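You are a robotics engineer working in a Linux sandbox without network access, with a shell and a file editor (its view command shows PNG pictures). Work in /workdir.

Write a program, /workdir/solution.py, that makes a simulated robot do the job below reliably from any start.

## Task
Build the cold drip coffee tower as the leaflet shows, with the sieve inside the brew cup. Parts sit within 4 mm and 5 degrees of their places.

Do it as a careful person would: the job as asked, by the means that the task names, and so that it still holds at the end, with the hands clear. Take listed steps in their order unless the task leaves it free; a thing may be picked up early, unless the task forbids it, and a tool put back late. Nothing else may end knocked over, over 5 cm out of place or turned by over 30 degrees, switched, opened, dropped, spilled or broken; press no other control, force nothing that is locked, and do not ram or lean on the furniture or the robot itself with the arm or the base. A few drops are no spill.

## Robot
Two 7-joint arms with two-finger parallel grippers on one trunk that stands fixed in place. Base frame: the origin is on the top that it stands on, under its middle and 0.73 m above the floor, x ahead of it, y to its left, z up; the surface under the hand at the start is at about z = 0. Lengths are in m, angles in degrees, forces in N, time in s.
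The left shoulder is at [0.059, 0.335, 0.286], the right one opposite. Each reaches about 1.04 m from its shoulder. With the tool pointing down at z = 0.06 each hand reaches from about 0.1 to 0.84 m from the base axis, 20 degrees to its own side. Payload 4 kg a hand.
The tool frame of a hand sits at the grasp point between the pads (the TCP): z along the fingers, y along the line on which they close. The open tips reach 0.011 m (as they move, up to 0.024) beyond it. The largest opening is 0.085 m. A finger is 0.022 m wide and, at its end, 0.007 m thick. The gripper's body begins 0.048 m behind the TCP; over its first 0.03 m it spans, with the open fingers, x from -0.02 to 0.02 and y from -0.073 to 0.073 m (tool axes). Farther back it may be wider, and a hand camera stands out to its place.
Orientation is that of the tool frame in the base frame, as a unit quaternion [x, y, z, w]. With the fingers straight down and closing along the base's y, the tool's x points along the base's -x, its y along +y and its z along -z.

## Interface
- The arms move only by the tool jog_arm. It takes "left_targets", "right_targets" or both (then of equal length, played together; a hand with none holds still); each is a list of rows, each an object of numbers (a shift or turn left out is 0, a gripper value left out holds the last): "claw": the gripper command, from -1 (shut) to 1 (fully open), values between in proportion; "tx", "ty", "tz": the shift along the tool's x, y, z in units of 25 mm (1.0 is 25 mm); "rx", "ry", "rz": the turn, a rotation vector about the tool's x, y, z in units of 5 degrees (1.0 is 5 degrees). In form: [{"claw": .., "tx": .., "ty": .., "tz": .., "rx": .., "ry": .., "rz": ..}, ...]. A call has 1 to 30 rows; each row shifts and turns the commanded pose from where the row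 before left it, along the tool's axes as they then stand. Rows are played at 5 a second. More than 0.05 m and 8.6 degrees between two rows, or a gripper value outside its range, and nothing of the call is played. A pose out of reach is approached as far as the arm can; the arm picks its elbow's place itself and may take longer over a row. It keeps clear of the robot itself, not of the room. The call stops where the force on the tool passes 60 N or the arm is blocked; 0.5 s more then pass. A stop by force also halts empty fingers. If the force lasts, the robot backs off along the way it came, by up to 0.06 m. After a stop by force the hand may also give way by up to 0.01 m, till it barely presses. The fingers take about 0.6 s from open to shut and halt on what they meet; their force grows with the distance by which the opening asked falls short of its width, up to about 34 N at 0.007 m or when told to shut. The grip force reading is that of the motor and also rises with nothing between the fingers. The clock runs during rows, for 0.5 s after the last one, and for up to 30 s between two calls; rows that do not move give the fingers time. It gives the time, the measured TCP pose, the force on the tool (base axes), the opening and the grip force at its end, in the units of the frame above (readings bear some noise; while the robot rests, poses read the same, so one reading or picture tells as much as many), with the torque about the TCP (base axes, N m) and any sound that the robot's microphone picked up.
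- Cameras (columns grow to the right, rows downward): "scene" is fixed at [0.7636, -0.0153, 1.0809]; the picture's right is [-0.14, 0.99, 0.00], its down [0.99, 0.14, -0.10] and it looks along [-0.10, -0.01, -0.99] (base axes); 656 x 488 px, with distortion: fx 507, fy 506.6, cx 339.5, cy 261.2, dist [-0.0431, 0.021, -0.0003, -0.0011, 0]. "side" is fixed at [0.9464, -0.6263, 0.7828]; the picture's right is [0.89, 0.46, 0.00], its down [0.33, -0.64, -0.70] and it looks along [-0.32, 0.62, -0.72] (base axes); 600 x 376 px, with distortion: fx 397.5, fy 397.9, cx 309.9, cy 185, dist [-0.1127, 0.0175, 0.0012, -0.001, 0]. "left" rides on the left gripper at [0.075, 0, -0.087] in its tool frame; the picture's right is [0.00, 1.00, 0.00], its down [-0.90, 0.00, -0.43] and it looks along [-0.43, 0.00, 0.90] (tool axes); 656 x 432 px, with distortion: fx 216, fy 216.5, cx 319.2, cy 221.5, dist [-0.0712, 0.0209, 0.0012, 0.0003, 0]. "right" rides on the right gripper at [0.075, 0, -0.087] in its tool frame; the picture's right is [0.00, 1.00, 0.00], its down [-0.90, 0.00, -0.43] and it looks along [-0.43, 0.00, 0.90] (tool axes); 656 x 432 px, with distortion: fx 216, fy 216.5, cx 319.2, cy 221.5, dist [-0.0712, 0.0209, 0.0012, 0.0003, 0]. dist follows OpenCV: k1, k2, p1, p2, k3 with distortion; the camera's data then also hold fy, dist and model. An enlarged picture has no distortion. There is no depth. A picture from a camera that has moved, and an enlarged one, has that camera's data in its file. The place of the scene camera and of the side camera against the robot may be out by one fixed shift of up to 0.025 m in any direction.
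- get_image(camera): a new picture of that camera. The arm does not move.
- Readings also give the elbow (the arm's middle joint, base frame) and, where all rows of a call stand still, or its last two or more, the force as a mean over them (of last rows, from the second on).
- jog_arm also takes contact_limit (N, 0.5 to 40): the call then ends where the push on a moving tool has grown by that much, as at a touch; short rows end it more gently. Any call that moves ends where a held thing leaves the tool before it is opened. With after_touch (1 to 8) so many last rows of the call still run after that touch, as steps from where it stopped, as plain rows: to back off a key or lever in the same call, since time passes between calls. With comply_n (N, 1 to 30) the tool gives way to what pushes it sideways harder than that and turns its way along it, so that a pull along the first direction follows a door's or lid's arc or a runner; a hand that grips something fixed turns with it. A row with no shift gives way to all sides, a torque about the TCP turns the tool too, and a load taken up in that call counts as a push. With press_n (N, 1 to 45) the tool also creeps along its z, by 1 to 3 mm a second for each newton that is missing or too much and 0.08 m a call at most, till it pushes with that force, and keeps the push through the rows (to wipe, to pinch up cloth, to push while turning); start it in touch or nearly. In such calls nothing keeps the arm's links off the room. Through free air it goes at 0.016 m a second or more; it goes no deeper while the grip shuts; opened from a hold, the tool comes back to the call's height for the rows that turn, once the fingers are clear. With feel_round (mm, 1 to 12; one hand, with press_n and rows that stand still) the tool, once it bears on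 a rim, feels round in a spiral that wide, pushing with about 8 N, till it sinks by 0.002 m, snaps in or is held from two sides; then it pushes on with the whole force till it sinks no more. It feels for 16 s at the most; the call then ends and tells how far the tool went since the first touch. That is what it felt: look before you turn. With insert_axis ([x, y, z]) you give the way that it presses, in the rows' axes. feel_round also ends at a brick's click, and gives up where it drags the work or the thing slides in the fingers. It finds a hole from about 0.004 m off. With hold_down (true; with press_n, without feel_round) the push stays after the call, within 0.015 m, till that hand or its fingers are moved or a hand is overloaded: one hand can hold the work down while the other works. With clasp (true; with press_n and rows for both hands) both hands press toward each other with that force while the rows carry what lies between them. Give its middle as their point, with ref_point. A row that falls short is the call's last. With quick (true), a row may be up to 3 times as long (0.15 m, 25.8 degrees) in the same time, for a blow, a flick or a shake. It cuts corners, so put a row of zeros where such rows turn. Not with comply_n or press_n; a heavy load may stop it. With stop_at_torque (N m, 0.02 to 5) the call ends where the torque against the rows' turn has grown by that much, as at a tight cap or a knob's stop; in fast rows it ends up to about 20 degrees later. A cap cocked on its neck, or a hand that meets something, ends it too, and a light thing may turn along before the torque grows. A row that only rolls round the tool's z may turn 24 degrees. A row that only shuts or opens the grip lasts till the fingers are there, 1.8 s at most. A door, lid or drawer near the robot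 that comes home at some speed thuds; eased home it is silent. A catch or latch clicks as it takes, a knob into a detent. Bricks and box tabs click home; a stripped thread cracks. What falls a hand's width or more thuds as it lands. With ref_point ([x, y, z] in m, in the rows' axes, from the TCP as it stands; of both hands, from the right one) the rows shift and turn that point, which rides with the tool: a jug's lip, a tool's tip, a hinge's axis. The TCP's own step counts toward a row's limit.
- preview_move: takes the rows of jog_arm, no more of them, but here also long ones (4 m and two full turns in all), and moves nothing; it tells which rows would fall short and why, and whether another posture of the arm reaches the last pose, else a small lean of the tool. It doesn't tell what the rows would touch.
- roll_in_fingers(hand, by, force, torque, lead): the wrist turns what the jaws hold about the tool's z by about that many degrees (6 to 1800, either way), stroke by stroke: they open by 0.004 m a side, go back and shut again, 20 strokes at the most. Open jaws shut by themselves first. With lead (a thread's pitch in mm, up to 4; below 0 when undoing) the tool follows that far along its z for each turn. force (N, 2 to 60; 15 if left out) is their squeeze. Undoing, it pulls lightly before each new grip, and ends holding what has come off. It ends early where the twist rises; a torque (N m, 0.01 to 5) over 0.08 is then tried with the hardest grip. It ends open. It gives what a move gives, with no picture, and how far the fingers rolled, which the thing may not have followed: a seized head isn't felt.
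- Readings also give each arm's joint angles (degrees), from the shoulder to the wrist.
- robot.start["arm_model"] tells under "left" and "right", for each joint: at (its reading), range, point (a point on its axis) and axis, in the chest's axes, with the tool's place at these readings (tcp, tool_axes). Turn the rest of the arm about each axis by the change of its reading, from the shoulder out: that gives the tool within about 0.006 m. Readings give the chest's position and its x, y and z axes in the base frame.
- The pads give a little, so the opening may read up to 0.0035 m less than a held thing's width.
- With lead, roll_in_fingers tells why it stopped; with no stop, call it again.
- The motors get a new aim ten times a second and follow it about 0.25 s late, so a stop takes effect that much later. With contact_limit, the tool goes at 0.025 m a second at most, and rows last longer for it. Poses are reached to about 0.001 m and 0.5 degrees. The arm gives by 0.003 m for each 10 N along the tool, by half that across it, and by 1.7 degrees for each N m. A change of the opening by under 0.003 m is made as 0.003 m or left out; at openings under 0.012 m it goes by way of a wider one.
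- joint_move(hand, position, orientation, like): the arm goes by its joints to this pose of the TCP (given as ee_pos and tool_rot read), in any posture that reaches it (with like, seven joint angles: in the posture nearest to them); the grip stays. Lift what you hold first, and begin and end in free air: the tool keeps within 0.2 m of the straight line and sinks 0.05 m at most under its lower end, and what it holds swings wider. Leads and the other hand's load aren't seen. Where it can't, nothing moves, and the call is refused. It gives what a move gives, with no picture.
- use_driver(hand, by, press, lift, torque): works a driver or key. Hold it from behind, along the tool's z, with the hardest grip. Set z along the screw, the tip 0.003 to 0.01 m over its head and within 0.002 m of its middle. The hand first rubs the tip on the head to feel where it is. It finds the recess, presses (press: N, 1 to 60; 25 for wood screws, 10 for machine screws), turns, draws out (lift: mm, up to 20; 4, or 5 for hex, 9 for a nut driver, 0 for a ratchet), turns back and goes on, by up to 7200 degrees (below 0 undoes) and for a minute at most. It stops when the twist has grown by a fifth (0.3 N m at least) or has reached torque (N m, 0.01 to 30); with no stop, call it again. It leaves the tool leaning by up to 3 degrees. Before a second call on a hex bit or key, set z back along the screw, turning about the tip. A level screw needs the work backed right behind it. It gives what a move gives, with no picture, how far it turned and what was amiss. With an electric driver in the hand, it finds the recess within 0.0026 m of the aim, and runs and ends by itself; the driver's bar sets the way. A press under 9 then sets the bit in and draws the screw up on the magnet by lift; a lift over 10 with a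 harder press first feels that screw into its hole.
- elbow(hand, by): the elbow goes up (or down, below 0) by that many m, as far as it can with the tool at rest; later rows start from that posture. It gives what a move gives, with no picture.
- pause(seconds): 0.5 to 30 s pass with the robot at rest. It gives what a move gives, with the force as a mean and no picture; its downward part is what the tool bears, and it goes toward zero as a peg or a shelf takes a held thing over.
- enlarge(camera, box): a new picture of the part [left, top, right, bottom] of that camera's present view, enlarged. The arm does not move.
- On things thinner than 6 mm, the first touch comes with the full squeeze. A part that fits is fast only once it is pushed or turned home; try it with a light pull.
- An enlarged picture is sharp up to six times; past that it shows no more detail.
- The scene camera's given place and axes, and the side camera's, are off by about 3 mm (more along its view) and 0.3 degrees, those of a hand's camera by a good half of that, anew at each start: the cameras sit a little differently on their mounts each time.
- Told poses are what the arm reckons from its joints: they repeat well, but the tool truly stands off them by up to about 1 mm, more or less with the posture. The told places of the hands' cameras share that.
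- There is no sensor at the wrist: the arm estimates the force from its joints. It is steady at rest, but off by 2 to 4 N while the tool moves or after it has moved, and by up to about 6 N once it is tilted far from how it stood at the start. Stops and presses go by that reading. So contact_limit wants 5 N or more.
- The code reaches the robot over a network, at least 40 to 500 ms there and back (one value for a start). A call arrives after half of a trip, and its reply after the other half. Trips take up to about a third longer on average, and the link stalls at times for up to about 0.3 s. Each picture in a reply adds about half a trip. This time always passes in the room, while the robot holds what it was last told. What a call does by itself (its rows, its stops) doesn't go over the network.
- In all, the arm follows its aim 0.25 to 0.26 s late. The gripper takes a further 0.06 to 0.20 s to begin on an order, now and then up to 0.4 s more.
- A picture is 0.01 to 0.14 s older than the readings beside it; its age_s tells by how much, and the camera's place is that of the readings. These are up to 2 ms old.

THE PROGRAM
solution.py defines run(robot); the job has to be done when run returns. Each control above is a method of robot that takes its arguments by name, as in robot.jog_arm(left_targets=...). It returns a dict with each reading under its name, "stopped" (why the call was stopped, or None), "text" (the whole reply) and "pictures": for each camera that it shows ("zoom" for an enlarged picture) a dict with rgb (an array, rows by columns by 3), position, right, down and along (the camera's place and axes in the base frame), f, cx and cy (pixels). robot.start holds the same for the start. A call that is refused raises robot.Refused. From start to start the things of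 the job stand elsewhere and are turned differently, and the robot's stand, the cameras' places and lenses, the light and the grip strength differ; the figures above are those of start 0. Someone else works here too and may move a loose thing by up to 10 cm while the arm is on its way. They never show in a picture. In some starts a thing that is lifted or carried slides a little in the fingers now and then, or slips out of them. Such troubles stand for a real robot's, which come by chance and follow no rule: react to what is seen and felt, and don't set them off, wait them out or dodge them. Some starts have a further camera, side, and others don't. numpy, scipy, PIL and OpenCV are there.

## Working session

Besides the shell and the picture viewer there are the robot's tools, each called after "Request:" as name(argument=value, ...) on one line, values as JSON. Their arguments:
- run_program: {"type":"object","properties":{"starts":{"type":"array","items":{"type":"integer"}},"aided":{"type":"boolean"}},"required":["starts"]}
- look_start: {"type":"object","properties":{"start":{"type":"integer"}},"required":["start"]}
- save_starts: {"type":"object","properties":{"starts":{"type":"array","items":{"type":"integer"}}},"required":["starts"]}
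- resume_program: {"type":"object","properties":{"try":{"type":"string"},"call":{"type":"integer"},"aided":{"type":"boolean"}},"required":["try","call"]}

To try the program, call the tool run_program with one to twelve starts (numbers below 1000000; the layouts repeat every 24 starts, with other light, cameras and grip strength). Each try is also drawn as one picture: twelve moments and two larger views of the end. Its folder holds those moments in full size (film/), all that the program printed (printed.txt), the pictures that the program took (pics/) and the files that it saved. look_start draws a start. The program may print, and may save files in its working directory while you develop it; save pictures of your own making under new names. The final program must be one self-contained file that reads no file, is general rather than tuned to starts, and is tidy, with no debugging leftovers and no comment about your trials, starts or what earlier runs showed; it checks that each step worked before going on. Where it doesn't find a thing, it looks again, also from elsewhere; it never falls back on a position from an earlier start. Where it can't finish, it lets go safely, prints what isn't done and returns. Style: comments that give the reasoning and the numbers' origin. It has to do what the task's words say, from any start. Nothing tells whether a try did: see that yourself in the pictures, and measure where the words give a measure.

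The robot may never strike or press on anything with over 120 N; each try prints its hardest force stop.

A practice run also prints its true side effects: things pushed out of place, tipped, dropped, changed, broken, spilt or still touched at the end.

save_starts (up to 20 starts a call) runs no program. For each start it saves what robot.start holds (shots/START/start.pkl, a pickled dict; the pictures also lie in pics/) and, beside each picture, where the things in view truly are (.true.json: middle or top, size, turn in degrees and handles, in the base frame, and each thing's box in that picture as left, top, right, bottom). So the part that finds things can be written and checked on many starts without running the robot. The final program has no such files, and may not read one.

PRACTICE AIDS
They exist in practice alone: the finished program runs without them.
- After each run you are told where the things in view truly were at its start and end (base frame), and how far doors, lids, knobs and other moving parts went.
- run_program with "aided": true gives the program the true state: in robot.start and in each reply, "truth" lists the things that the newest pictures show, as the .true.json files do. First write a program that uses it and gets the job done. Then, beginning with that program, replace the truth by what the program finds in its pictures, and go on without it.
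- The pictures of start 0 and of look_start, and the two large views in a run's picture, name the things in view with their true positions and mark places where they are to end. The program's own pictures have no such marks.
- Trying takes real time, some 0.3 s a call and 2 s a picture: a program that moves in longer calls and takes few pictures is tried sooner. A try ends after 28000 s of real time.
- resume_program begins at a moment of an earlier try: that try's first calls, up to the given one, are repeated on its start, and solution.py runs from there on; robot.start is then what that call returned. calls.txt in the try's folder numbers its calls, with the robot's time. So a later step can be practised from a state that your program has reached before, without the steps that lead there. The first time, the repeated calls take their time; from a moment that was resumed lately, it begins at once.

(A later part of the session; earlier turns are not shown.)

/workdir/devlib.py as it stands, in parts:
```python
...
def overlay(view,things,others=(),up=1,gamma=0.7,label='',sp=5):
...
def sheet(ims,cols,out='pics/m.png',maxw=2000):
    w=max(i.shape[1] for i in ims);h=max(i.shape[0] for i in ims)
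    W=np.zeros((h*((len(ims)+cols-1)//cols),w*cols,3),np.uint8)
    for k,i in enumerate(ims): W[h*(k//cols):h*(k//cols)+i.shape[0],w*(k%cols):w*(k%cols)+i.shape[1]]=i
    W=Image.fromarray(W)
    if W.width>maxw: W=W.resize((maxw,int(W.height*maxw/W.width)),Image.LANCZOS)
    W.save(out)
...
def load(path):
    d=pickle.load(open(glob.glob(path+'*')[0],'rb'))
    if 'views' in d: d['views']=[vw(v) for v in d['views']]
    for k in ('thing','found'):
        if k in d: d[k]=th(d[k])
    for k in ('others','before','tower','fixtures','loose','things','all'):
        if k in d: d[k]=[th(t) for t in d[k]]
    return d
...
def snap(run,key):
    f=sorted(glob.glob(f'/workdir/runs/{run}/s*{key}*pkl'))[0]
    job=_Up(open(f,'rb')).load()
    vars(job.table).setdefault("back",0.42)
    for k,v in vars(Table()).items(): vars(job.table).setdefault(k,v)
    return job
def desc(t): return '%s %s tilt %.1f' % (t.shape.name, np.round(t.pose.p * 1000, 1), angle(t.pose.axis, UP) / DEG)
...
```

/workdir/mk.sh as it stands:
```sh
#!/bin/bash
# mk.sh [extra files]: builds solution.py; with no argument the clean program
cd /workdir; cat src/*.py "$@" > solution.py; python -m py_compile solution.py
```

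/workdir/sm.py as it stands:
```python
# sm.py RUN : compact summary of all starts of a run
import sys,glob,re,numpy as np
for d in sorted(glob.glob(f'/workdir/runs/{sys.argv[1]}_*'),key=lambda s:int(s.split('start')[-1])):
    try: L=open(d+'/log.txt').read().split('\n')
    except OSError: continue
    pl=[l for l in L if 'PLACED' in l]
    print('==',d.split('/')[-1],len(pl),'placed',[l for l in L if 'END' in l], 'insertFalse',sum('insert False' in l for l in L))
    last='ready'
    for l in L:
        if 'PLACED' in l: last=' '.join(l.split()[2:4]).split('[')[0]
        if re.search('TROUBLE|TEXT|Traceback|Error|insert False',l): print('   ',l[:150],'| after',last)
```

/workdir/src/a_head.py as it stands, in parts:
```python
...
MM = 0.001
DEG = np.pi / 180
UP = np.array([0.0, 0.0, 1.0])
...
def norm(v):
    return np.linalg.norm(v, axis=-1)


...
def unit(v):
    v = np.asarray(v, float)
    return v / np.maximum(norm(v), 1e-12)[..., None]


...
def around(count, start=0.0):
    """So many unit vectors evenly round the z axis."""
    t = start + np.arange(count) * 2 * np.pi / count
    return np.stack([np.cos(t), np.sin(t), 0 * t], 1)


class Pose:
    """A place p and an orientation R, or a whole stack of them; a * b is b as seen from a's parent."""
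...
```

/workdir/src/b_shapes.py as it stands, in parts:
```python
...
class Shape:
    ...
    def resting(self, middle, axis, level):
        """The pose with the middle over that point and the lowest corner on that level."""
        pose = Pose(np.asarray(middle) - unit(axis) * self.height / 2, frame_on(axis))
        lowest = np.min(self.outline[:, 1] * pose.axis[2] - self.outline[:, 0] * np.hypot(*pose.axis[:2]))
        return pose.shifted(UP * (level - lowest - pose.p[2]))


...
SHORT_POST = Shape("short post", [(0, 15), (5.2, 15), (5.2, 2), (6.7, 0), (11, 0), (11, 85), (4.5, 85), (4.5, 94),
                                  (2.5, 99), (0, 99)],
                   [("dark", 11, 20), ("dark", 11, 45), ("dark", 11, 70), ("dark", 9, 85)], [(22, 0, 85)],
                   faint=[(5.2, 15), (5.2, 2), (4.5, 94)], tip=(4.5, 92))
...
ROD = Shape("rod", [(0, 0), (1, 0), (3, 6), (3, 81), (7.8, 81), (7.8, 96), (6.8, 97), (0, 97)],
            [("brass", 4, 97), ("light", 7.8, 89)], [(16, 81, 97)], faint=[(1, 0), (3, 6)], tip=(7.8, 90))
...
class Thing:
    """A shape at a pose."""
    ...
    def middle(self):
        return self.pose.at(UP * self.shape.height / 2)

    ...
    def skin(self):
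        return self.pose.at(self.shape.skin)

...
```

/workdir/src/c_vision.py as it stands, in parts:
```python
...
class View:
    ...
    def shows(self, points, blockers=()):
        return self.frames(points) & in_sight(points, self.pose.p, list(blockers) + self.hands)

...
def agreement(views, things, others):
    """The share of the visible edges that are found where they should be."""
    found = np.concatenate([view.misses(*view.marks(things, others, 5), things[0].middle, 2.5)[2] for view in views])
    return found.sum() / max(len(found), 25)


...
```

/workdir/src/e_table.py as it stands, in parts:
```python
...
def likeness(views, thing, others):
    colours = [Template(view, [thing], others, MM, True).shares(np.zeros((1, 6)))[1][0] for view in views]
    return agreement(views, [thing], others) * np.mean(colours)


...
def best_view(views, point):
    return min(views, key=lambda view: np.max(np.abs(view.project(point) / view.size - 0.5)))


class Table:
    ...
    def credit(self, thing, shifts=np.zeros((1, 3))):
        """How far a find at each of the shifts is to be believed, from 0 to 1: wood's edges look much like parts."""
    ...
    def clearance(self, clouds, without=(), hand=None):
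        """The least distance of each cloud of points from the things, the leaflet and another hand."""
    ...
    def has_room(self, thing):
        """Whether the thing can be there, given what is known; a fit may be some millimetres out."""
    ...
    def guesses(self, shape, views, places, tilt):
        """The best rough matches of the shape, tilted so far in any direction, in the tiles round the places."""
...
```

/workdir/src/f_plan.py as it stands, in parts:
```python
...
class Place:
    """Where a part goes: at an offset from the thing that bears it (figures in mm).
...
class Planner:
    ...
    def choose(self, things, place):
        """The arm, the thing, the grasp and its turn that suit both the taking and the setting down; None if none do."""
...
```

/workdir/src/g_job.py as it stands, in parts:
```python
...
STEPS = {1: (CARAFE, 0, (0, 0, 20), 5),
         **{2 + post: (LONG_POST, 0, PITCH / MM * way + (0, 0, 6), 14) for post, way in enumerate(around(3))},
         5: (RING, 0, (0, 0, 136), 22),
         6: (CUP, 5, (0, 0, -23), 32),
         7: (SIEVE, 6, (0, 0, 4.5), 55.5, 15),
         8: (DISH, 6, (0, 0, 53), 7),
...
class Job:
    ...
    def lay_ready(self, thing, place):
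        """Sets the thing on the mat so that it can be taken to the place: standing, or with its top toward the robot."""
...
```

View /workdir/runs/026_start107/film.png

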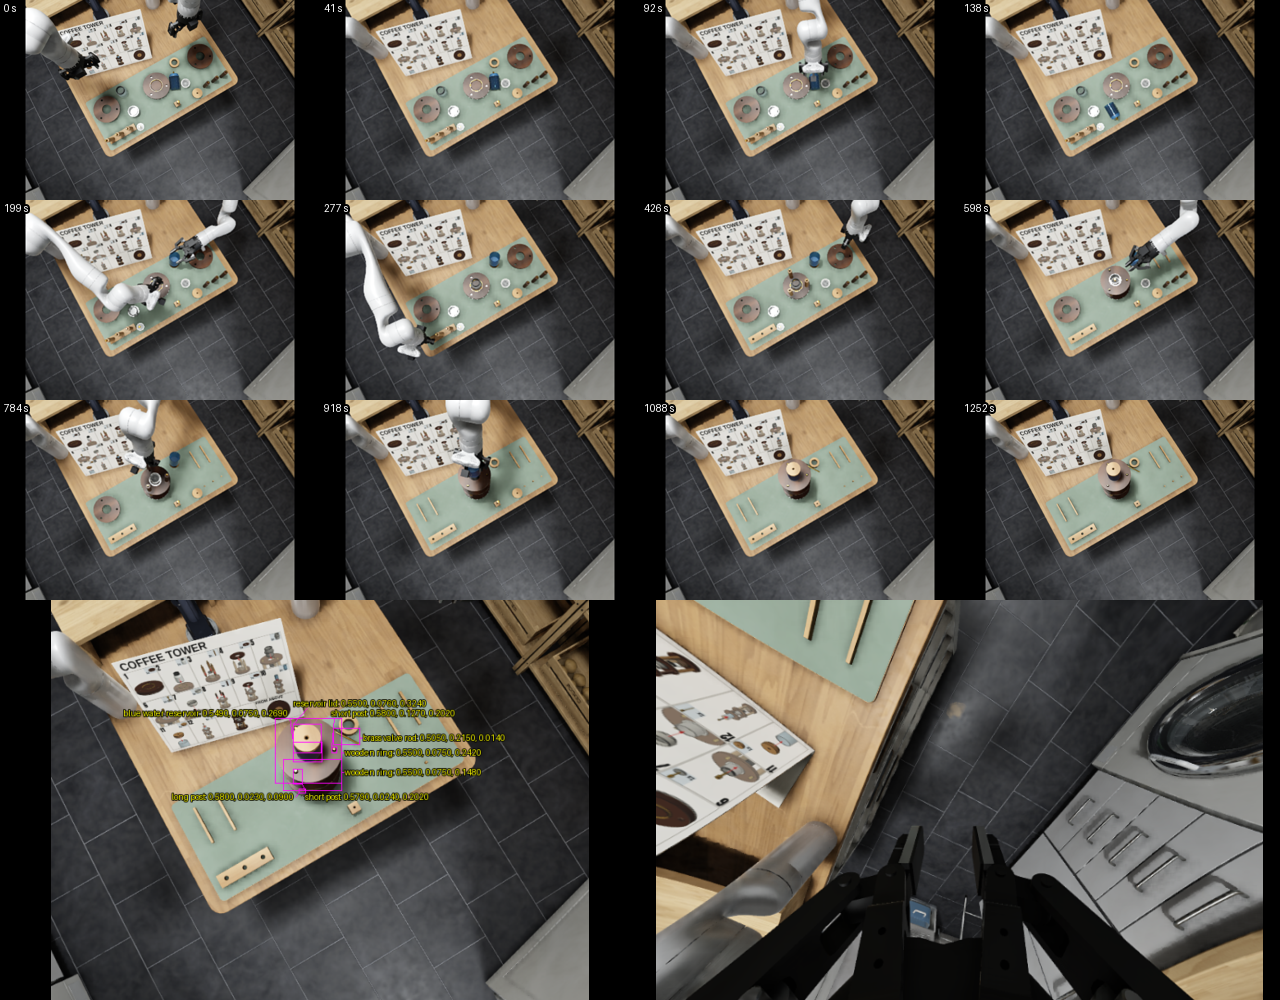

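```bash
cd /workdir && cat devlib.py && cat res.py && python sm.py 026 | grep -v TROUBLE; awk '/PLACED long post/{c++} c>=3' runs/026_start109/log.txt | grep -E "TROUBLE|TRUTH|CHOOSE|PLACED|grip|    short post|feel" | cut -c1-190 | sed -n '/PLACED dish/,/PLACED ring/p' | head -100
```

```text
import pickle,glob,json,sys,time,os
for f in sorted(glob.glob('/workdir/src/*.py')): exec(compile(open(f).read(),f,'exec'))
from PIL import Image,ImageDraw
np.set_printoptions(precision=4,suppress=True,linewidth=200)
def overlay(view,things,others=(),up=1,gamma=0.7,label='',sp=5):
    im=cv2.resize((view.rgb**gamma*255).astype(np.uint8),None,fx=up,fy=up,interpolation=cv2.INTER_CUBIC)
    if things:
        pts,tg=view.marks(things,others,sp); px=view.project(pts)
        m,_,w=view.misses(pts,tg,things[0].middle,2.5)
        for p,cc in zip(px,w):
            cv2.circle(im,tuple(np.round(((p+0.5)*up-0.5)*16).astype(int)),int(12*up**0.5),(0,0,255) if cc>0.4 else (255,0,0),-1,cv2.LINE_AA,4)
    cv2.putText(im,label,(3,14),0,0.5,(255,255,0),1)
    return im
def sheet(ims,cols,out='pics/m.png',maxw=2000):
    w=max(i.shape[1] for i in ims);h=max(i.shape[0] for i in ims)
    W=np.zeros((h*((len(ims)+cols-1)//cols),w*cols,3),np.uint8)
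    for k,i in enumerate(ims): W[h*(k//cols):h*(k//cols)+i.shape[0],w*(k%cols):w*(k%cols)+i.shape[1]]=i
    W=Image.fromarray(W)
    if W.width>maxw: W=W.resize((maxw,int(W.height*maxw/W.width)),Image.LANCZOS)
    W.save(out)
def fitcircle(views,thing,r,z,freez=True,reach=6,others=()):
    pose=thing.pose
    for rc in(reach,4,3,2,2):
        A=[];B=[]
        for v in views:
            w=around(90); P=pose.at(UP*z+r*w)
            # visibility is judged at the model's nearest corner
            c=thing.shape.outline[np.argmin(norm(thing.shape.outline-(r,z)))]
            ok=v.shows(pose.at(UP*c[1]+c[0]*w),[thing,*others])&v.frames(P)
            P=P[ok];w=w[ok]@pose.R.T
            if not len(P): continue
            m,S,W=v.misses(P,np.cross(pose.axis,w),pose.p,rc); g=S[:,:3]; W=np.sqrt(W)
            A.append(np.c_[(g*w).sum(1),g@pose.axis]*W[:,None]);B.append(m*W)
        if not A: return None
        A=np.concatenate(A);B=np.concatenate(B)
        if not freez: A[:,1]=0
        x=np.linalg.solve(A.T@A+np.eye(2)*1e5,A.T@B); r+=x[0];z+=x[1]
    return round(float(r*1000),2),round(float(z*1000),2),round(float(np.std(B-A@x)),2),len(B)

SHAPES={s.name:s for s in (BASE,CARAFE,LONG_POST,RING,CUP,SIEVE,DISH,SHORT_POST,RESERVOIR,LID,ROD,STAND,PEG,RACK,BLOCK,BARS)}
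TRUE={'long post':LONG_POST,'short post':SHORT_POST,'wooden ring':RING,'small carafe':CARAFE,'steel brew cup':CUP,'coffee sieve':SIEVE,'white drip dish':DISH,'blue water reservoir':RESERVOIR,'reservoir lid':LID,'brass valve rod':ROD}
class FakeRobot:
    def __init__(s,start): s.start=start
def shot(n,cam='scene',up=1):
    st=pickle.load(open(f'/workdir/shots/{n}/start.pkl','rb')); p=dict(st['pictures'][cam]); c=Camera(FakeRobot(st),cam)
    K=np.array([[p['f'],0,p['cx']],[0,p.get('fy',p['f']),p['cy']],[0,0,1]]); h,w=p['rgb'].shape[:2]
    N=np.array([[p['f']*up,0,(p['cx']+.5)*up-.5],[0,p['f']*up,(p['cy']+.5)*up-.5],[0,0,1]])
    m=cv2.initUndistortRectifyMap(K,np.array(p.get('dist',[0]*5),float),None,N,(int(w*up),int(h*up)),cv2.CV_32FC1)
    p.update(rgb=cv2.remap(np.asarray(p['rgb']),*m,cv2.INTER_CUBIC),f=N[0,0],cx=N[0,2],cy=N[1,2])
    truth=json.load(open(f'/workdir/shots/{n}/pics/000_{cam}.true.json'))['things']
    return View(p,c),truth,st
def true_things(truth):
    out=[]
    for t in truth:
        s=TRUE.get(t['name'])
        if s and t['tilt']<3: out.append(Thing(s,Pose((*t['centre'][:2],t['foot_top_z'][0]),turn(UP*np.pi))))
    return out
class Cam: pass
def th(t): return Thing(SHAPES[t[0]],Pose(t[1],t[2]))
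def vw(d,cams=None):
    c=(cams or {}).get(d['name']) or Cam(); c.name=d['name']; c.error=d['error']; c.offset=d['offset']; c.mat=d['mat']
    hands=[]
    for p,R,lo,hi in d['hands']:
        h=Hand(Pose(p,R),0.05); h.low,h.high=lo,hi; hands.append(h)
    p=dict(d['pic']); p['rgb']=cv2.imdecode(p['rgb'],cv2.IMREAD_UNCHANGED)
    v=View(p,c,hands); v.shift=d['shift']; return v
def load(path):
    d=pickle.load(open(glob.glob(path+'*')[0],'rb'))
    if 'views' in d: d['views']=[vw(v) for v in d['views']]
    for k in ('thing','found'):
        if k in d: d[k]=th(d[k])
    for k in ('others','before','tower','fixtures','loose','things','all'):
        if k in d: d[k]=[th(t) for t in d[k]]
    return d
def zoom(run,n,cam):
    p=json.load(open(f'/workdir/runs/{run}/pics/{n:03d}_zoom.json')); p={k:np.array(v) if isinstance(v,list) else v for k,v in p.items()}
    p['rgb']=np.array(Image.open(f'/workdir/runs/{run}/pics/{n:03d}_zoom.png').convert('RGB')); return View(p,cam)
def blank(name='left'):
    c=Cam(); c.name=name; c.error=np.zeros(6); c.offset=np.zeros(3); c.mat=np.array([.62,.66,.59]); return c
import io
class _Up(pickle.Unpickler):
    def find_class(self,m,n): return Trouble if n=='Refused' else super().find_class(m,n)
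    def persistent_load(self, i):
        if i[0] == 'robot': return None
        if i[0] == 'refused': return Trouble
        if i[0] == 'zip': return np.frombuffer(__import__('zlib').decompress(i[1]),np.uint8).reshape(i[2])/np.float32(255)
        if i[0] == 'image': return np.zeros(i[1], np.uint8)
        if i[0] == 'class': return globals()[i[1]]
        return next(s for s in globals().values() if isinstance(s, Shape) and s.name == i[1])
def snap(run,key):
    f=sorted(glob.glob(f'/workdir/runs/{run}/s*{key}*pkl'))[0]
    job=_Up(open(f,'rb')).load()
    vars(job.table).setdefault("back",0.42)
    for k,v in vars(Table()).items(): vars(job.table).setdefault(k,v)
    return job
def desc(t): return '%s %s tilt %.1f' % (t.shape.name, np.round(t.pose.p * 1000, 1), angle(t.pose.axis, UP) / DEG)
class ShotRobot:
    """enlarge() from the saved whole picture (blurrier than the real one)"""
    def __init__(s,n):
        s.start=pickle.load(open(f'/workdir/shots/{n}/start.pkl','rb')); s.truth=json.load(open(f'/workdir/shots/{n}/pics/000_scene.true.json'))['things']; s.Refused=Trouble
    def enlarge(s,camera,box):
        p=dict(s.start['pictures'][camera]); h,w=p['rgb'].shape[:2]; up=min(w/(box[2]-box[0]),h/(box[3]-box[1]))
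        K=np.array([[p['f'],0,p['cx']],[0,p.get('fy',p['f']),p['cy']],[0,0,1]])
        N=np.array([[p['f']*up,0,(p['cx']+.5-(box[0]+box[2])/2)*up+w/2-.5],[0,p['f']*up,(p['cy']+.5-(box[1]+box[3])/2)*up+h/2-.5],[0,0,1]])
        m=cv2.initUndistortRectifyMap(K,np.array(p.get('dist',[0]*5),float),None,N,(w,h),cv2.CV_32FC1)
        p.update(rgb=cv2.remap(np.asarray(p['rgb']),*m,cv2.INTER_CUBIC),f=N[0,0],cx=N[0,2],cy=N[1,2]); return dict(pictures=dict(zoom=p))
# res.py RUN call : builds a dev solution.py that resumes from that snapshot
import sys,glob,base64,zlib,os
f=glob.glob(f'/workdir/runs/{sys.argv[1]}/s{int(sys.argv[2]):04d}_*.pkl')[0]
open('/workdir/dev/resume.py','w').write('_RESUME = (%d, %r, %r)\n'%(int(sys.argv[2]),base64.b64encode(zlib.compress(open(f,'rb').read())),os.path.basename(f)))
os.system('/workdir/mk.sh dev/hook.py dev/resume.py '+' '.join(sys.argv[3:])); print(f)
== 026_start107 14 placed ['1251.5 END real 1821 rss 444 MB'] insertFalse 0
== 026_start109 15 placed ['1542.7 END real 2328 rss 451 MB'] insertFalse 0
== 026_start111 15 placed ['1262.3 END real 1892 rss 447 MB'] insertFalse 0
== 026_start120 15 placed ['1329.5 END real 1920 rss 447 MB'] insertFalse 0
== 026_start124 15 placed ['1201.0 END real 1859 rss 449 MB'] insertFalse 0
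 507.3 PLACED dish [549.2  76.2 173.6] tilt 0.0 off [0.15 0.4 ] cpu 7 real 732
 507.3 CHOOSE ('left', 'short post [693.5 442.2   7.6] tilt 0.0', 'tilt 8', array([ 1.29,  0.  , 79.15]), 'slack', 0.008, 'cost 0.69') 0.4s
 513.3   grip left 38.0 -> 38.0 0.1
 526.5   feel left left 0.7 F [ 0.5 -2.   0.5] j [-21  55 -19  64  12  58  35] 
 530.5   grip left 0.0 -> 21.6 28.6
 538.5 TROUBLE the short post slipped out of the fingers
 538.5       TRUTH short post [700. 155.  58.] tilt 2
 542.2     short post [700.3 153.8   7.6] tilt 0.0 0.73 credit [1.]
 542.2 CHOOSE ('left', 'short post [693.6 382.8   7.6] tilt 0.0', 'tilt 8', array([ 1.29,  0.  , 79.15]), 'slack', 0.008, 'cost 0.69') 0.2s
 545.4   grip left 38.0 -> 38.0 0.2
 555.8   feel left left 0.8 F [ 1.  -1.7 -0.6] j [-15  53 -15  67   9  55  31] 
 559.8   grip left 0.0 -> 21.6 29.1
 577.1   grip right 85.0 -> 85.2 0.1
 586.7   feel left left 0.6 F [ 2.1 -0.5 -2.1] j [ 19  39 -19  67  12  68   8] 
 589.3   grip left 29.6 -> 29.6 0.0
 593.8 PLACED short post [579.2  24.  152.6] tilt 0.0 off [ 30.15 -51.79] cpu 5 real 865
 593.8 CHOOSE ('left', 'short post [694.3 324.6   7.6] tilt 0.0', 'tilt 0', array([ 0.  ,  0.  , 79.24]), 'slack', 0.008, 'cost 0.25') 0.0s
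 599.7   grip left 38.0 -> 38.4 0.0
 611.5   feel left left 0.6 F [ 1.9 -0.5 -2.4] j [-3 56 -8 57  7 67 11] 
 615.5   grip left 0.0 -> 21.6 28.9
 621.9 TROUBLE the short post slipped out of the fingers
 621.9       TRUTH short post [634. 220.  58.] tilt 0
 625.1     short post [633.3 105.9  16.1] tilt 50.3 0.49 credit [1.]
 625.1 CHOOSE ('left', 'short post [700.5 153.7   7.6] tilt 0.0', 'tilt 8', array([ 1.29,  0.  , 79.15]), 'slack', 0.008, 'cost 0.69') 0.1s
 651.1   grip left 38.0 -> 38.0 0.0
 664.1   feel left left 0.9 F [ 2.8 -1.  -2. ] j [  5  59 -18  54  10  65  57] 
 668.1   grip left 0.0 -> 22.0 28.8
 679.5   grip right 85.0 -> 85.2 0.0
 689.6   feel left left 0.5 F [ 1.9 -1.2  3.5] j [15 32 -9 78  4 62  6] 
 691.8   grip left 30.0 -> 30.4 0.1
 696.3 PLACED short post [579.9 127.  152.6] tilt 0.0 off [30.77 51.22] cpu 5 real 1035
 696.3 CHOOSE None 3.0s
 709.5 CHOOSE None 3.2s
 709.5 CHOOSE ('right', 'short post [626.6 -19.5   7.6] tilt 0.0', 'tilt 15', array([-2.39,  0.  , 77.42]), 'slack', 0.008, 'cost 0.93') 0.3s
 709.5 CHOOSE None 3.0s
 709.5 CHOOSE None 1.6s
 709.5 CHOOSE ('right', 'short post [ 641.6 -114.5   18.6] tilt 90.0', 'tilt 90', array([-16.24,   0.  ,  55.  ]), 'slack', 0.008, 'cost 7.99') 1.1s
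 709.5 CHOOSE None 3.0s
 709.5 CHOOSE ('left', 'short post [661.6  15.5  18.6] tilt 90.0', 'tilt 45', array([16.53,  0.  , 88.53]), 'slack', 0.008, 'cost 6.59') 1.0s
 709.5 CHOOSE None 3.2s
 709.5 CHOOSE ('right', 'short post [ 626.6 -109.    18.6] tilt 90.0', 'tilt 90', array([-16.24,   0.  ,  43.  ]), 'slack', 0.008, 'cost 8.19') 1.2s
 709.5 CHOOSE None 3.3s
 709.5 CHOOSE ('right', 'short post [606.6 -30.   18.6] tilt 90.0', 'tilt 90', array([-16.24,   0.  ,  76.  ]), 'slack', 0.008, 'cost 7.64') 1.0s
 709.5 CHOOSE None 3.5s
 709.5 CHOOSE None 3.4s
 709.5 TROUBLE the short post cannot be taken as it seems to lie
 744.8     short post [633.6 106.6  16.2] tilt 51.4 0.49 credit [1.]
 744.8 CHOOSE None 2.9s
 776.2 CHOOSE None 1.5s
 776.2 CHOOSE ('right', 'short post [628.6 -25.6   7.6] tilt 0.0', 'tilt 15', array([ 2.39,  0.  , 77.42]), 'slack', 0.008, 'cost 0.93') 0.3s
 776.2 CHOOSE None 1.5s
 776.2 CHOOSE None 1.6s
 776.2 CHOOSE ('right', 'short post [ 663.6 -100.6   18.6] tilt 90.0', 'tilt 90', array([-16.24,   0.  ,  55.  ]), 'slack', 0.008, 'cost 7.99') 1.1s
 776.2 CHOOSE None 1.5s
 776.2 CHOOSE ('left', 'short post [663.6   9.4  18.6] tilt 90.0', 'tilt 45', array([16.53,  0.  , 88.53]), 'slack', 0.008, 'cost 6.59') 0.8s
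 776.2 CHOOSE None 1.5s
 776.2 CHOOSE ('right', 'short post [ 628.6 -115.1   18.6] tilt 90.0', 'tilt 90', array([-16.24,   0.  ,  43.  ]), 'slack', 0.008, 'cost 8.19') 1.2s
 776.2 CHOOSE None 1.5s
 776.2 CHOOSE ('right', 'short post [628.6 -16.1  18.6] tilt 90.0', 'tilt 45', array([16.53,  0.  , 79.53]), 'slack', 0.008, 'cost 6.74') 0.9s
 776.2 CHOOSE None 1.5s
 776.2 CHOOSE None 1.5s
 776.2 TROUBLE the short post cannot be taken as it seems to lie
 798.1     short post [592.5 135.5 106.2] tilt 173.2 0.50 credit [1.]
 798.1 CHOOSE None 1.7s
 826.9 CHOOSE None 2.2s
 826.9 CHOOSE ('left', 'short post [599.4 187.9   7.6] tilt 0.0', 'tilt 15', array([-2.39,  0.  , 77.42]), 'slack', 0.008, 'cost 0.93') 0.2s
 826.9 CHOOSE None 2.2s
 826.9 CHOOSE None 1.6s
 826.9 CHOOSE None 1.7s
 826.9 CHOOSE ('left', 'short post [614.4 262.9  18.6] tilt 90.0', 'tilt 90', array([-16.24,   0.  ,  68.5 ]), 'slack', 0.008, 'cost 7.76') 1.6s
 826.9 CHOOSE ('left', 'short post [579.2 127.8 113.4] tilt 179.8', 'tilt 90', array([-19.24,   0.  ,   7.  ]), 'slack', 0.008, 'cost 9.44') 2.3s
 841.2   grip left 38.0 -> 38.4 0.0
 850.6       TRUTH short post [635. 211.  59.] tilt 10
 855.6   feel left left 3.1 F [ 5.  -0.9 -5.4] j [-34  91 -51  66 -27  76 126] 
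 855.6       TRUTH short post [638. 159.  19.] tilt 90
 858.4 TROUBLE the hand met something on its way to the short post
 863.8 CHOOSE None 2.1s
 875.1 TROUBLE the short post is not where it was seen
 879.5     short post [638.2 211.4  18.6] tilt 90.0 0.63 credit [1.]
 879.5 CHOOSE None 1.7s
 894.2 CHOOSE None 1.5s
 894.2 CHOOSE ('left', 'short post [616.6 179.2   7.6] tilt 0.0', 'tilt 8', array([-1.29,  0.  , 76.15]), 'slack', 0.008, 'cost 0.74') 0.2s
 894.2 CHOOSE None 1.5s
 894.2 CHOOSE None 1.5s
 894.2 CHOOSE None 1.6s
 894.2 CHOOSE ('left', 'short post [651.6 254.2  18.6] tilt 90.0', 'tilt 90', array([-16.24,   0.  ,  68.5 ]), 'slack', 0.008, 'cost 7.76') 1.5s
 894.2 CHOOSE ('left', 'short post [636.4 208.7  15.1] tilt 88.0', 'tilt 90', array([-19.24,   0.  ,   7.  ]), 'slack', 0.008, 'cost 9.44') 1.4s
 905.5   grip left 38.0 -> 38.4 0.1
 924.8   feel left left 0.6 F [ 0.9 -0.3  0.2] j [ 20  55  18  74 -22  54 -87] 
 926.9   grip left 0.0 -> 21.2 29.0
 928.5 TROUBLE the short post slipped out of the fingers
 935.3     short post [641.8 137.7   7.6] tilt 0.0 0.46 credit [1.]
 935.3 CHOOSE ('left', 'short post [641.8 137.7   7.6] tilt 0.0', 'tilt 8', array([-1.29,  0.  , 64.15]), 'slack', 0.008, 'cost 0.94') 0.7s
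 938.6   grip left 38.0 -> 38.0 0.0
 949.0 TROUBLE the short post is not where it was seen
 953.9     short post [638.8 214.1  18.6] tilt 90.0 0.67 credit [1.]
 953.9 CHOOSE None 1.7s
 967.4 CHOOSE None 1.6s
 967.4 CHOOSE ('left', 'short post [617.5 181.5   7.6] tilt 0.0', 'tilt 8', array([-1.29,  0.  , 82.15]), 'slack', 0.008, 'cost 1.18') 0.2s
 967.4 CHOOSE None 1.6s
```

```bash
cd /workdir && grep -nE "gather|changes|TROUBLE" runs/026_start109/log.txt | sed -n 1,60p | cut -c1-120
```

```text
3:  67.5 gather d001 8.0s missing []
177: 538.5 TROUBLE the short post slipped out of the fingers
181: 542.2 changes d052
182: 542.2 gather d053 0.6s missing []
209: 621.9 TROUBLE the short post slipped out of the fingers
213: 625.1 changes d062
214: 625.1 gather d063 0.6s missing ['short post']
215: 625.1 gather d064 22.8s missing []
252: 709.5 TROUBLE the short post cannot be taken as it seems to lie
255: 744.8 changes d072
256: 744.8 gather d073 0.6s missing ['short post']
257: 744.8 gather d074 21.2s missing []
275: 776.2 TROUBLE the short post cannot be taken as it seems to lie
279: 798.1 changes d076
280: 798.1 gather d077 0.5s missing ['short post']
281: 798.1 gather d078 20.4s missing []
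301: 858.4 TROUBLE the hand met something on its way to the short post
306: 875.1 TROUBLE the short post is not where it was seen
310: 879.5 gather d083 0.5s missing ['short post']
311: 879.5 gather d084 6.5s missing []
327: 928.5 TROUBLE the short post slipped out of the fingers
330: 935.3 changes d088
331: 935.3 gather d089 0.5s missing []
337: 949.0 TROUBLE the short post is not where it was seen
340: 953.9 changes d091
341: 953.9 gather d092 0.5s missing ['short post']
342: 953.9 gather d093 5.1s missing []
482:1324.0 TROUBLE parts have come off the tower
485:1329.9 changes d141
486:1329.9 gather d142 1.1s missing ['cup', 'dish']
487:1329.9 gather d143 15.9s missing ['cup']
489:1350.5 gather d144 4.5s missing []
493:1360.4 TROUBLE the cup is not where it was seen
496:1364.8 changes d146
497:1364.8 gather d147 0.6s missing ['cup']
498:1364.8 gather d148 8.7s missing ['cup']
500:1377.7 gather d149 4.7s missing []
504:1387.8 TROUBLE the cup is not where it was seen
507:1392.4 changes d151
508:1392.4 gather d152 0.6s missing ['cup']
509:1392.4 gather d153 9.1s missing ['cup']
510:1405.8 gather d154 4.8s missing []
523:1415.9 TROUBLE the cup cannot be taken as it seems to lie
526:1427.9 gather d156 0.7s missing ['cup']
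527:1427.9 gather d157 10.4s missing []
531:1445.8 TROUBLE the cup is not where it was seen
535:1451.3 changes d159
536:1451.3 gather d160 0.8s missing ['cup']
537:1451.3 gather d161 11.5s missing []
549:1470.2 TROUBLE the cup cannot be taken as it seems to lie
552:1483.2 changes d163
553:1483.2 gather d164 0.8s missing ['cup']
554:1483.2 gather d165 12.6s missing []
558:1503.4 TROUBLE the cup is not where it was seen
562:1508.8 changes d167
563:1508.8 gather d168 0.9s missing ['cup']
564:1508.8 gather d169 13.2s missing []
576:1529.5 TROUBLE the cup cannot be taken as it seems to lie
```

```bash
cd /workdir && cat > t34.py <<'EOF'
from devlib import *
d=load('runs/026_start109/d063'); c=load('runs/026_start109/d062')
true=Thing(SHORT_POST,Pose((0.634,0.220,0.008)))
v=best_view(d['views'],true.middle)
others=d['tower']+d['before']
print(likeness([v],true,others), agreement([v],[true],others), v.shows(true.skin,others).mean())
ims=[overlay(v,[],up=1),overlay(v,[true],others), overlay(c['views'][0],[]), np.repeat(c['changes'][...,None]*255,3,2)]
sheet(ims,2)
EOF
python t34.py
```

```text
0.5079328265475476 0.6762007684766635 1.0
```

View /workdir/pics/m.png

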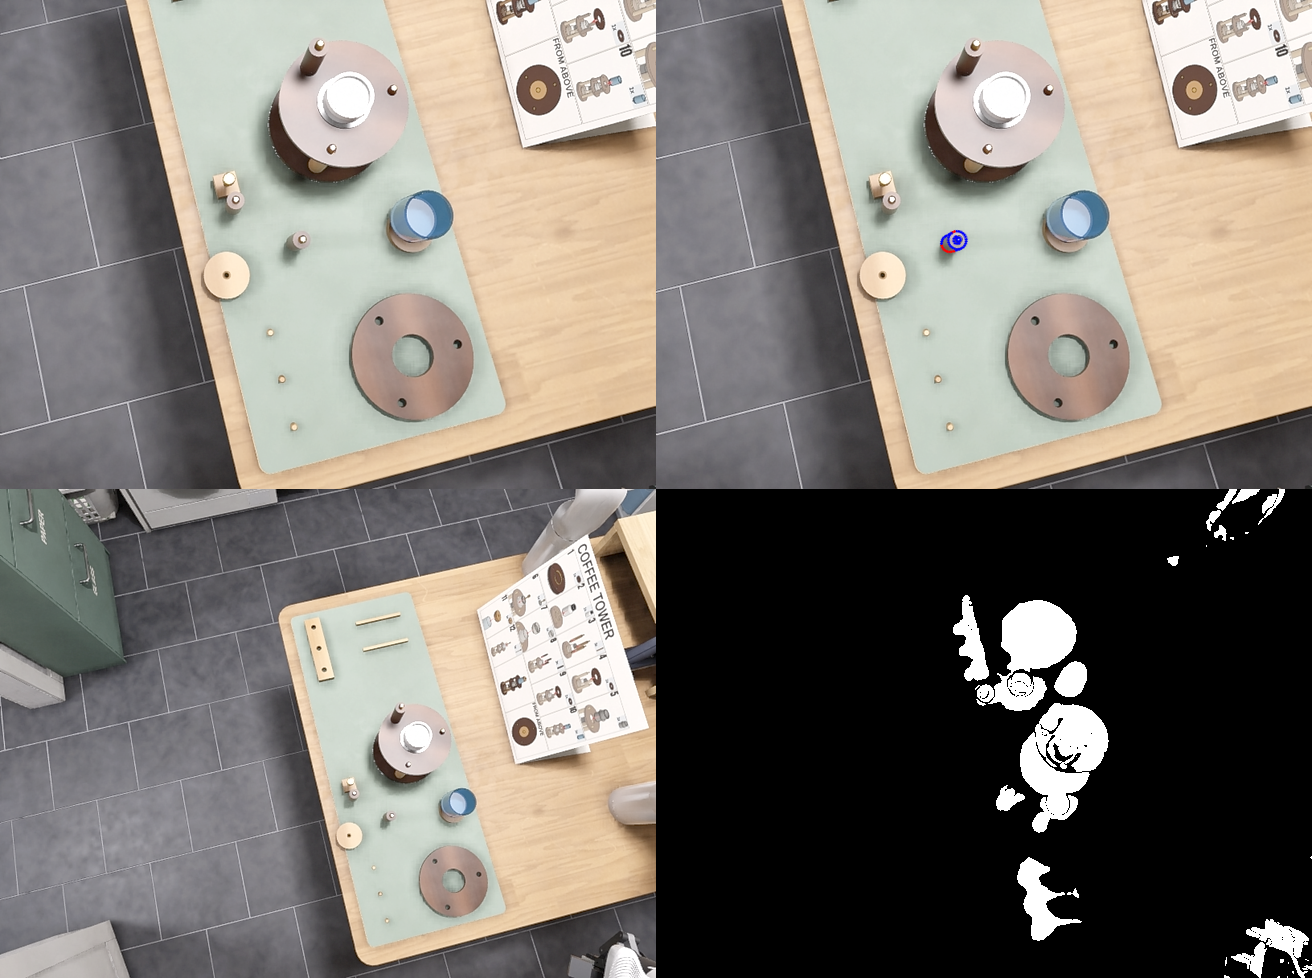

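```bash
cd /workdir && for f in runs/0{1,2}*/log.txt; do grep -B3 -A4 "slipped out" $f | grep -E "slipped|TRUTH|grip" | awk -v f=$f '/grip/{g=$1} /slipped/{printf "\n%s %s %s (+%.0fs):", substr(f,6,14), $4,$5,$1-g} /TRUTH/{sub(/.*TRUTH/,""); printf " |%s", $0}'; done | cut -c1-200; echo; ls runs | wc -l; grep -l "END real" runs/*/log.txt | xargs grep -c PLACED | awk -F: '$2>=14' | wc -l
```

```text
014_start2/log sieve slipped (+2s):
017_start0/log reservoir slipped (+5s): | white drip dish [624. 117.  19.] tilt 0 | blue water reservoir [562.  98.  43.] tilt 74
017_start0/log lid slipped (+6s):
017_start10/lo cup slipped (+4s):
017_start10/lo short post (+5s): | short post [646. 227.  19.] tilt 90
018_start15/lo dish slipped (+4s):
018_start16/lo cup slipped (+5s):
018_start16/lo short post (+6s): | short post [637. 211.  19.] tilt 90
018_start16/lo short post (+2s): | short post [640. 249.  19.] tilt 90 | short post [637. 260.  19.] tilt 90
018_start17/lo short post (+4s):
019_start20/lo lid slipped (+6s):
026_start107/l ring slipped (+8s): | wooden ring [ 536. -119.   13.] tilt 0
026_start107/l rod slipped (+10s): | brass valve rod [546. 241.  63.] tilt 7 | brass valve rod [505. 215.  14.] tilt 86
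026_start109/l short post (+8s): | short post [700. 155.  58.] tilt 2
026_start109/l short post (+6s): | short post [634. 220.  58.] tilt 0
026_start109/l short post (+2s):
026_start111/l ring slipped (+2s):

62
35
```

```bash
cd /workdir && ls runs/026_start109/s* | head -30; cat > t35.py <<'EOF'
from devlib import *
d=load('runs/026_start109/d063'); c=load('runs/026_start109/d062')
f=sorted(glob.glob('runs/026_start109/s*survey*'))[1]
job=snap('026_start109',os.path.basename(f)[1:5]); t=job.table; t.changes=c['changes']
true=Thing(SHORT_POST,Pose((0.634,0.220,0.008)))
print(t.lost.values(), t.credit(true))
g=t.guesses(SHORT_POST,d['views'],d['places'],0)
for s,th_,v in g[:12]: print(round(s,2),desc(th_),t.has_room(th_))
EOF
python t35.py
```

```text
runs/026_start109/s0033_ready.pkl
runs/026_start109/s0070_step1.pkl
runs/026_start109/s0108_step2.pkl
runs/026_start109/s0146_step3.pkl
runs/026_start109/s0180_step4.pkl
runs/026_start109/s0219_step5.pkl
runs/026_start109/s0260_step6.pkl
runs/026_start109/s0294_step7.pkl
runs/026_start109/s0335_step8.pkl
runs/026_start109/s0354_survey.pkl
runs/026_start109/s0396_step9.pkl
runs/026_start109/s0414_survey.pkl
runs/026_start109/s0457_step10.pkl
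runs/026_start109/s0463_survey.pkl
runs/026_start109/s0475_survey.pkl
runs/026_start109/s0499_survey.pkl
runs/026_start109/s0512_survey.pkl
runs/026_start109/s0536_survey.pkl
runs/026_start109/s0551_survey.pkl
runs/026_start109/s0620_step11.pkl
runs/026_start109/s0661_step12.pkl
runs/026_start109/s0697_step13.pkl
runs/026_start109/s0733_step14.pkl
runs/026_start109/s0776_step15.pkl
runs/026_start109/s0782_survey.pkl
runs/026_start109/s0794_survey.pkl
runs/026_start109/s0806_survey.pkl
runs/026_start109/s0818_survey.pkl
runs/026_start109/s0827_survey.pkl
runs/026_start109/s0837_survey.pkl
dict_values([array([0.6157, 0.1903, 0.2109])]) [1.]
0.41 short post [562.3   3.2   7.6] tilt 0.0 False
0.31 short post [577.3  18.2   7.6] tilt 0.0 False
0.31 short post [547.3 -11.8   7.6] tilt 0.0 True
0.27 short post [589.8 133.2   7.6] tilt 0.0 False
0.25 short post [592.3 135.7   7.6] tilt 0.0 False
0.25 short post [702.3 153.2   7.6] tilt 0.0 False
0.21 short post [574.8 148.2   7.6] tilt 0.0 False
0.21 short post [544.8 148.2   7.6] tilt 0.0 False
0.2 short post [572.3 123.2   7.6] tilt 0.0 False
0.19 short post [579.8  15.7   7.6] tilt 0.0 False
0.16 short post [717.3 168.2   7.6] tilt 0.0 True
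0.15 short post [712.3 135.7   7.6] tilt 0.0 False
```

```bash
cd /workdir && cat > t36.py <<'EOF'
# feasibility of taking a fallen part at random lying poses near its way
from devlib import *
import sys
rng=np.random.default_rng(1)
def trial(run,key,step,n):
    job=snap(run,key); t=job.table; shape,support,*fig=STEPS[step]; place=Place(t.seated[support],*fig)
    thing=[x for x in t.loose if x.shape is shape][0]; home=thing.middle; t.loose.remove(thing)
    for a in job.arms:
        pass
    res=[]
    while len(res)<n:
        c=home+(t.foot-home)*rng.random()+np.r_[rng.normal(0,0.045,2),0]
        a=around(1,rng.random()*7)[0]; a=unit(a+UP*(0.064 if shape is ROD else 0))
        x=Thing(shape,shape.resting(c,a,t.level))
        if t.clearance(x.skin[None])[0]<0.5*MM or np.any(x.middle[:2]<job.mat[0][:2]) or np.any(x.middle[:2]>job.mat[1][:2]): continue
        t.loose.append(x); out=[]
        job.take=lambda ch,sp: out.append(ch) or ch[0]; job.set_down=lambda *a:None; job.goal=lambda *a:None
        t0=time.time(); ch=job.plan.choose([x],place)
        if not ch: job.lay_ready(x,place)
        r='direct' if ch else 'two' if out else 'NONE'; g=(ch or (out and out[0]) or None)
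        res.append(r); print(shape.name,r,np.round(x.middle[:2]*1000),'az %.0f'%(np.arctan2(a[1],a[0])/DEG),'d %.0f'%(norm((x.middle-t.foot)[:2])*1000),'gap %.0f'%(t.clearance(x.skin[None],[x])[0]*1000), g and 'cost %.1f w %.0f'%(g[2].cost,g[2].width*1000),'%.0fs'%(time.time()-t0),flush=True)
        t.loose.remove(x)
    print('##',run,shape.name,{k:res.count(k) for k in set(res)},flush=True)
n=int(sys.argv[1])
for run,key,step in [a.split(',') for a in sys.argv[2:]]: trial(run,key,int(step),n)
EOF
(OMP_NUM_THREADS=1 timeout 560 python t36.py 24 026_start107,step14,15 026_start111,step1.,2 > /tmp/a.txt 2>&1 &) ; OMP_NUM_THREADS=1 timeout 560 python t36.py 24 026_start109,step8,9 > /tmp/b.txt 2>&1; sleep 5; cat /tmp/a.txt /tmp/b.txt
```

```text
rod NONE [677.  86.] az 164 d 127 gap 1 None 6s
rod NONE [671.  84.] az 105 d 122 gap 11 None 5s
rod direct [690. 213.] az -110 d 197 gap 23 cost 10.6 w 16 1s
rod NONE [716.  82.] az -25 d 166 gap 10 None 5s
rod NONE [640. 123.] az -37 d 102 gap 9 None 5s
rod NONE [673. 116.] az -90 d 130 gap 4 None 6s
rod NONE [676.  40.] az -27 d 131 gap 4 None 6s
rod direct [693. 174.] az 42 d 173 gap 16 cost 9.1 w 16 1s
rod NONE [677.  99.] az -35 d 129 gap 13 None 5s
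rod NONE [662.  83.] az 103 d 113 gap 19 None 6s
rod NONE [661.  58.] az -125 d 112 gap 10 None 6s
rod NONE [506. -28.] az 180 d 112 gap 21 None 6s
rod NONE [630. 156.] az 118 d 114 gap 26 None 6s
rod NONE [635.  25.] az 30 d 98 gap 3 None 6s
rod NONE [704.  62.] az -37 d 155 gap 26 None 5s
rod NONE [679. -18.] az 51 d 160 gap 50 None 6s
rod NONE [694. 186.] az -119 d 182 gap 6 None 6s
rod NONE [654.  96.] az 77 d 106 gap 10 None 6s
rod NONE [656.  73.] az 87 d 106 gap 14 None 6s
rod NONE [663. 153.] az 37 d 137 gap 9 None 7s
rod NONE [686.  65.] az 33 d 136 gap 13 None 6s
short post direct [657. 270.] az 20 d 222 gap 20 cost 7.8 w 22 2s
short post direct [669. 304.] az 164 d 257 gap 4 cost 7.8 w 22 1s
short post two [627. 242.] az -144 d 184 gap 33 cost 7.6 w 22 7s
short post direct [639. 300.] az -178 d 241 gap 2 cost 7.8 w 22 1s
short post direct [573. 226.] az 33 d 152 gap 21 cost 7.6 w 22 1s
short post two [680. 479.] az -110 d 424 gap 8 cost 8.0 w 22 12s
short post direct [673. 187.] az 16 d 167 gap 11 cost 9.1 w 22 2s
short post NONE [543. 256.] az -103 d 180 gap 12 None 13s
short post direct [624. 257.] az 59 d 196 gap 38 cost 7.8 w 22 1s
short post NONE [555. 188.] az -17 d 112 gap 6 None 13s
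short post direct [666. 299.] az -90 d 252 gap 5 cost 7.8 w 22 1s
short post direct [669. 366.] az 159 d 314 gap 3 cost 7.8 w 22 1s
short post direct [661. 278.] az 40 d 231 gap 2 cost 7.8 w 22 2s
short post two [653. 322.] az 103 d 267 gap 18 cost 9.8 w 22 11s
short post NONE [622. 164.] az 151 d 114 gap 17 None 15s
short post direct [654. 241.] az -125 d 196 gap 24 cost 7.8 w 22 2s
short post direct [595. 251.] az 114 d 181 gap 33 cost 6.6 w 22 1s
short post direct [625. 311.] az 30 d 248 gap 15 cost 7.6 w 22 1s
short post two [620. 425.] az 118 d 356 gap 11 cost 8.6 w 22 8s
short post NONE [587. 186.] az -56 d 117 gap 10 None 13s
short post direct [636. 307.] az 153 d 247 gap 16 cost 7.8 w 22 1s
short post direct [629. 182.] az 30 d 133 gap 5 cost 7.6 w 22 1s
short post direct [672. 157.] az 51 d 147 gap 9 cost 8.8 w 22 1s
short post direct [622. 336.] az 30 d 270 gap 12 cost 7.8 w 22 1s
## 026_start109 short post {'two': 4, 'NONE': 4, 'direct': 16}
```

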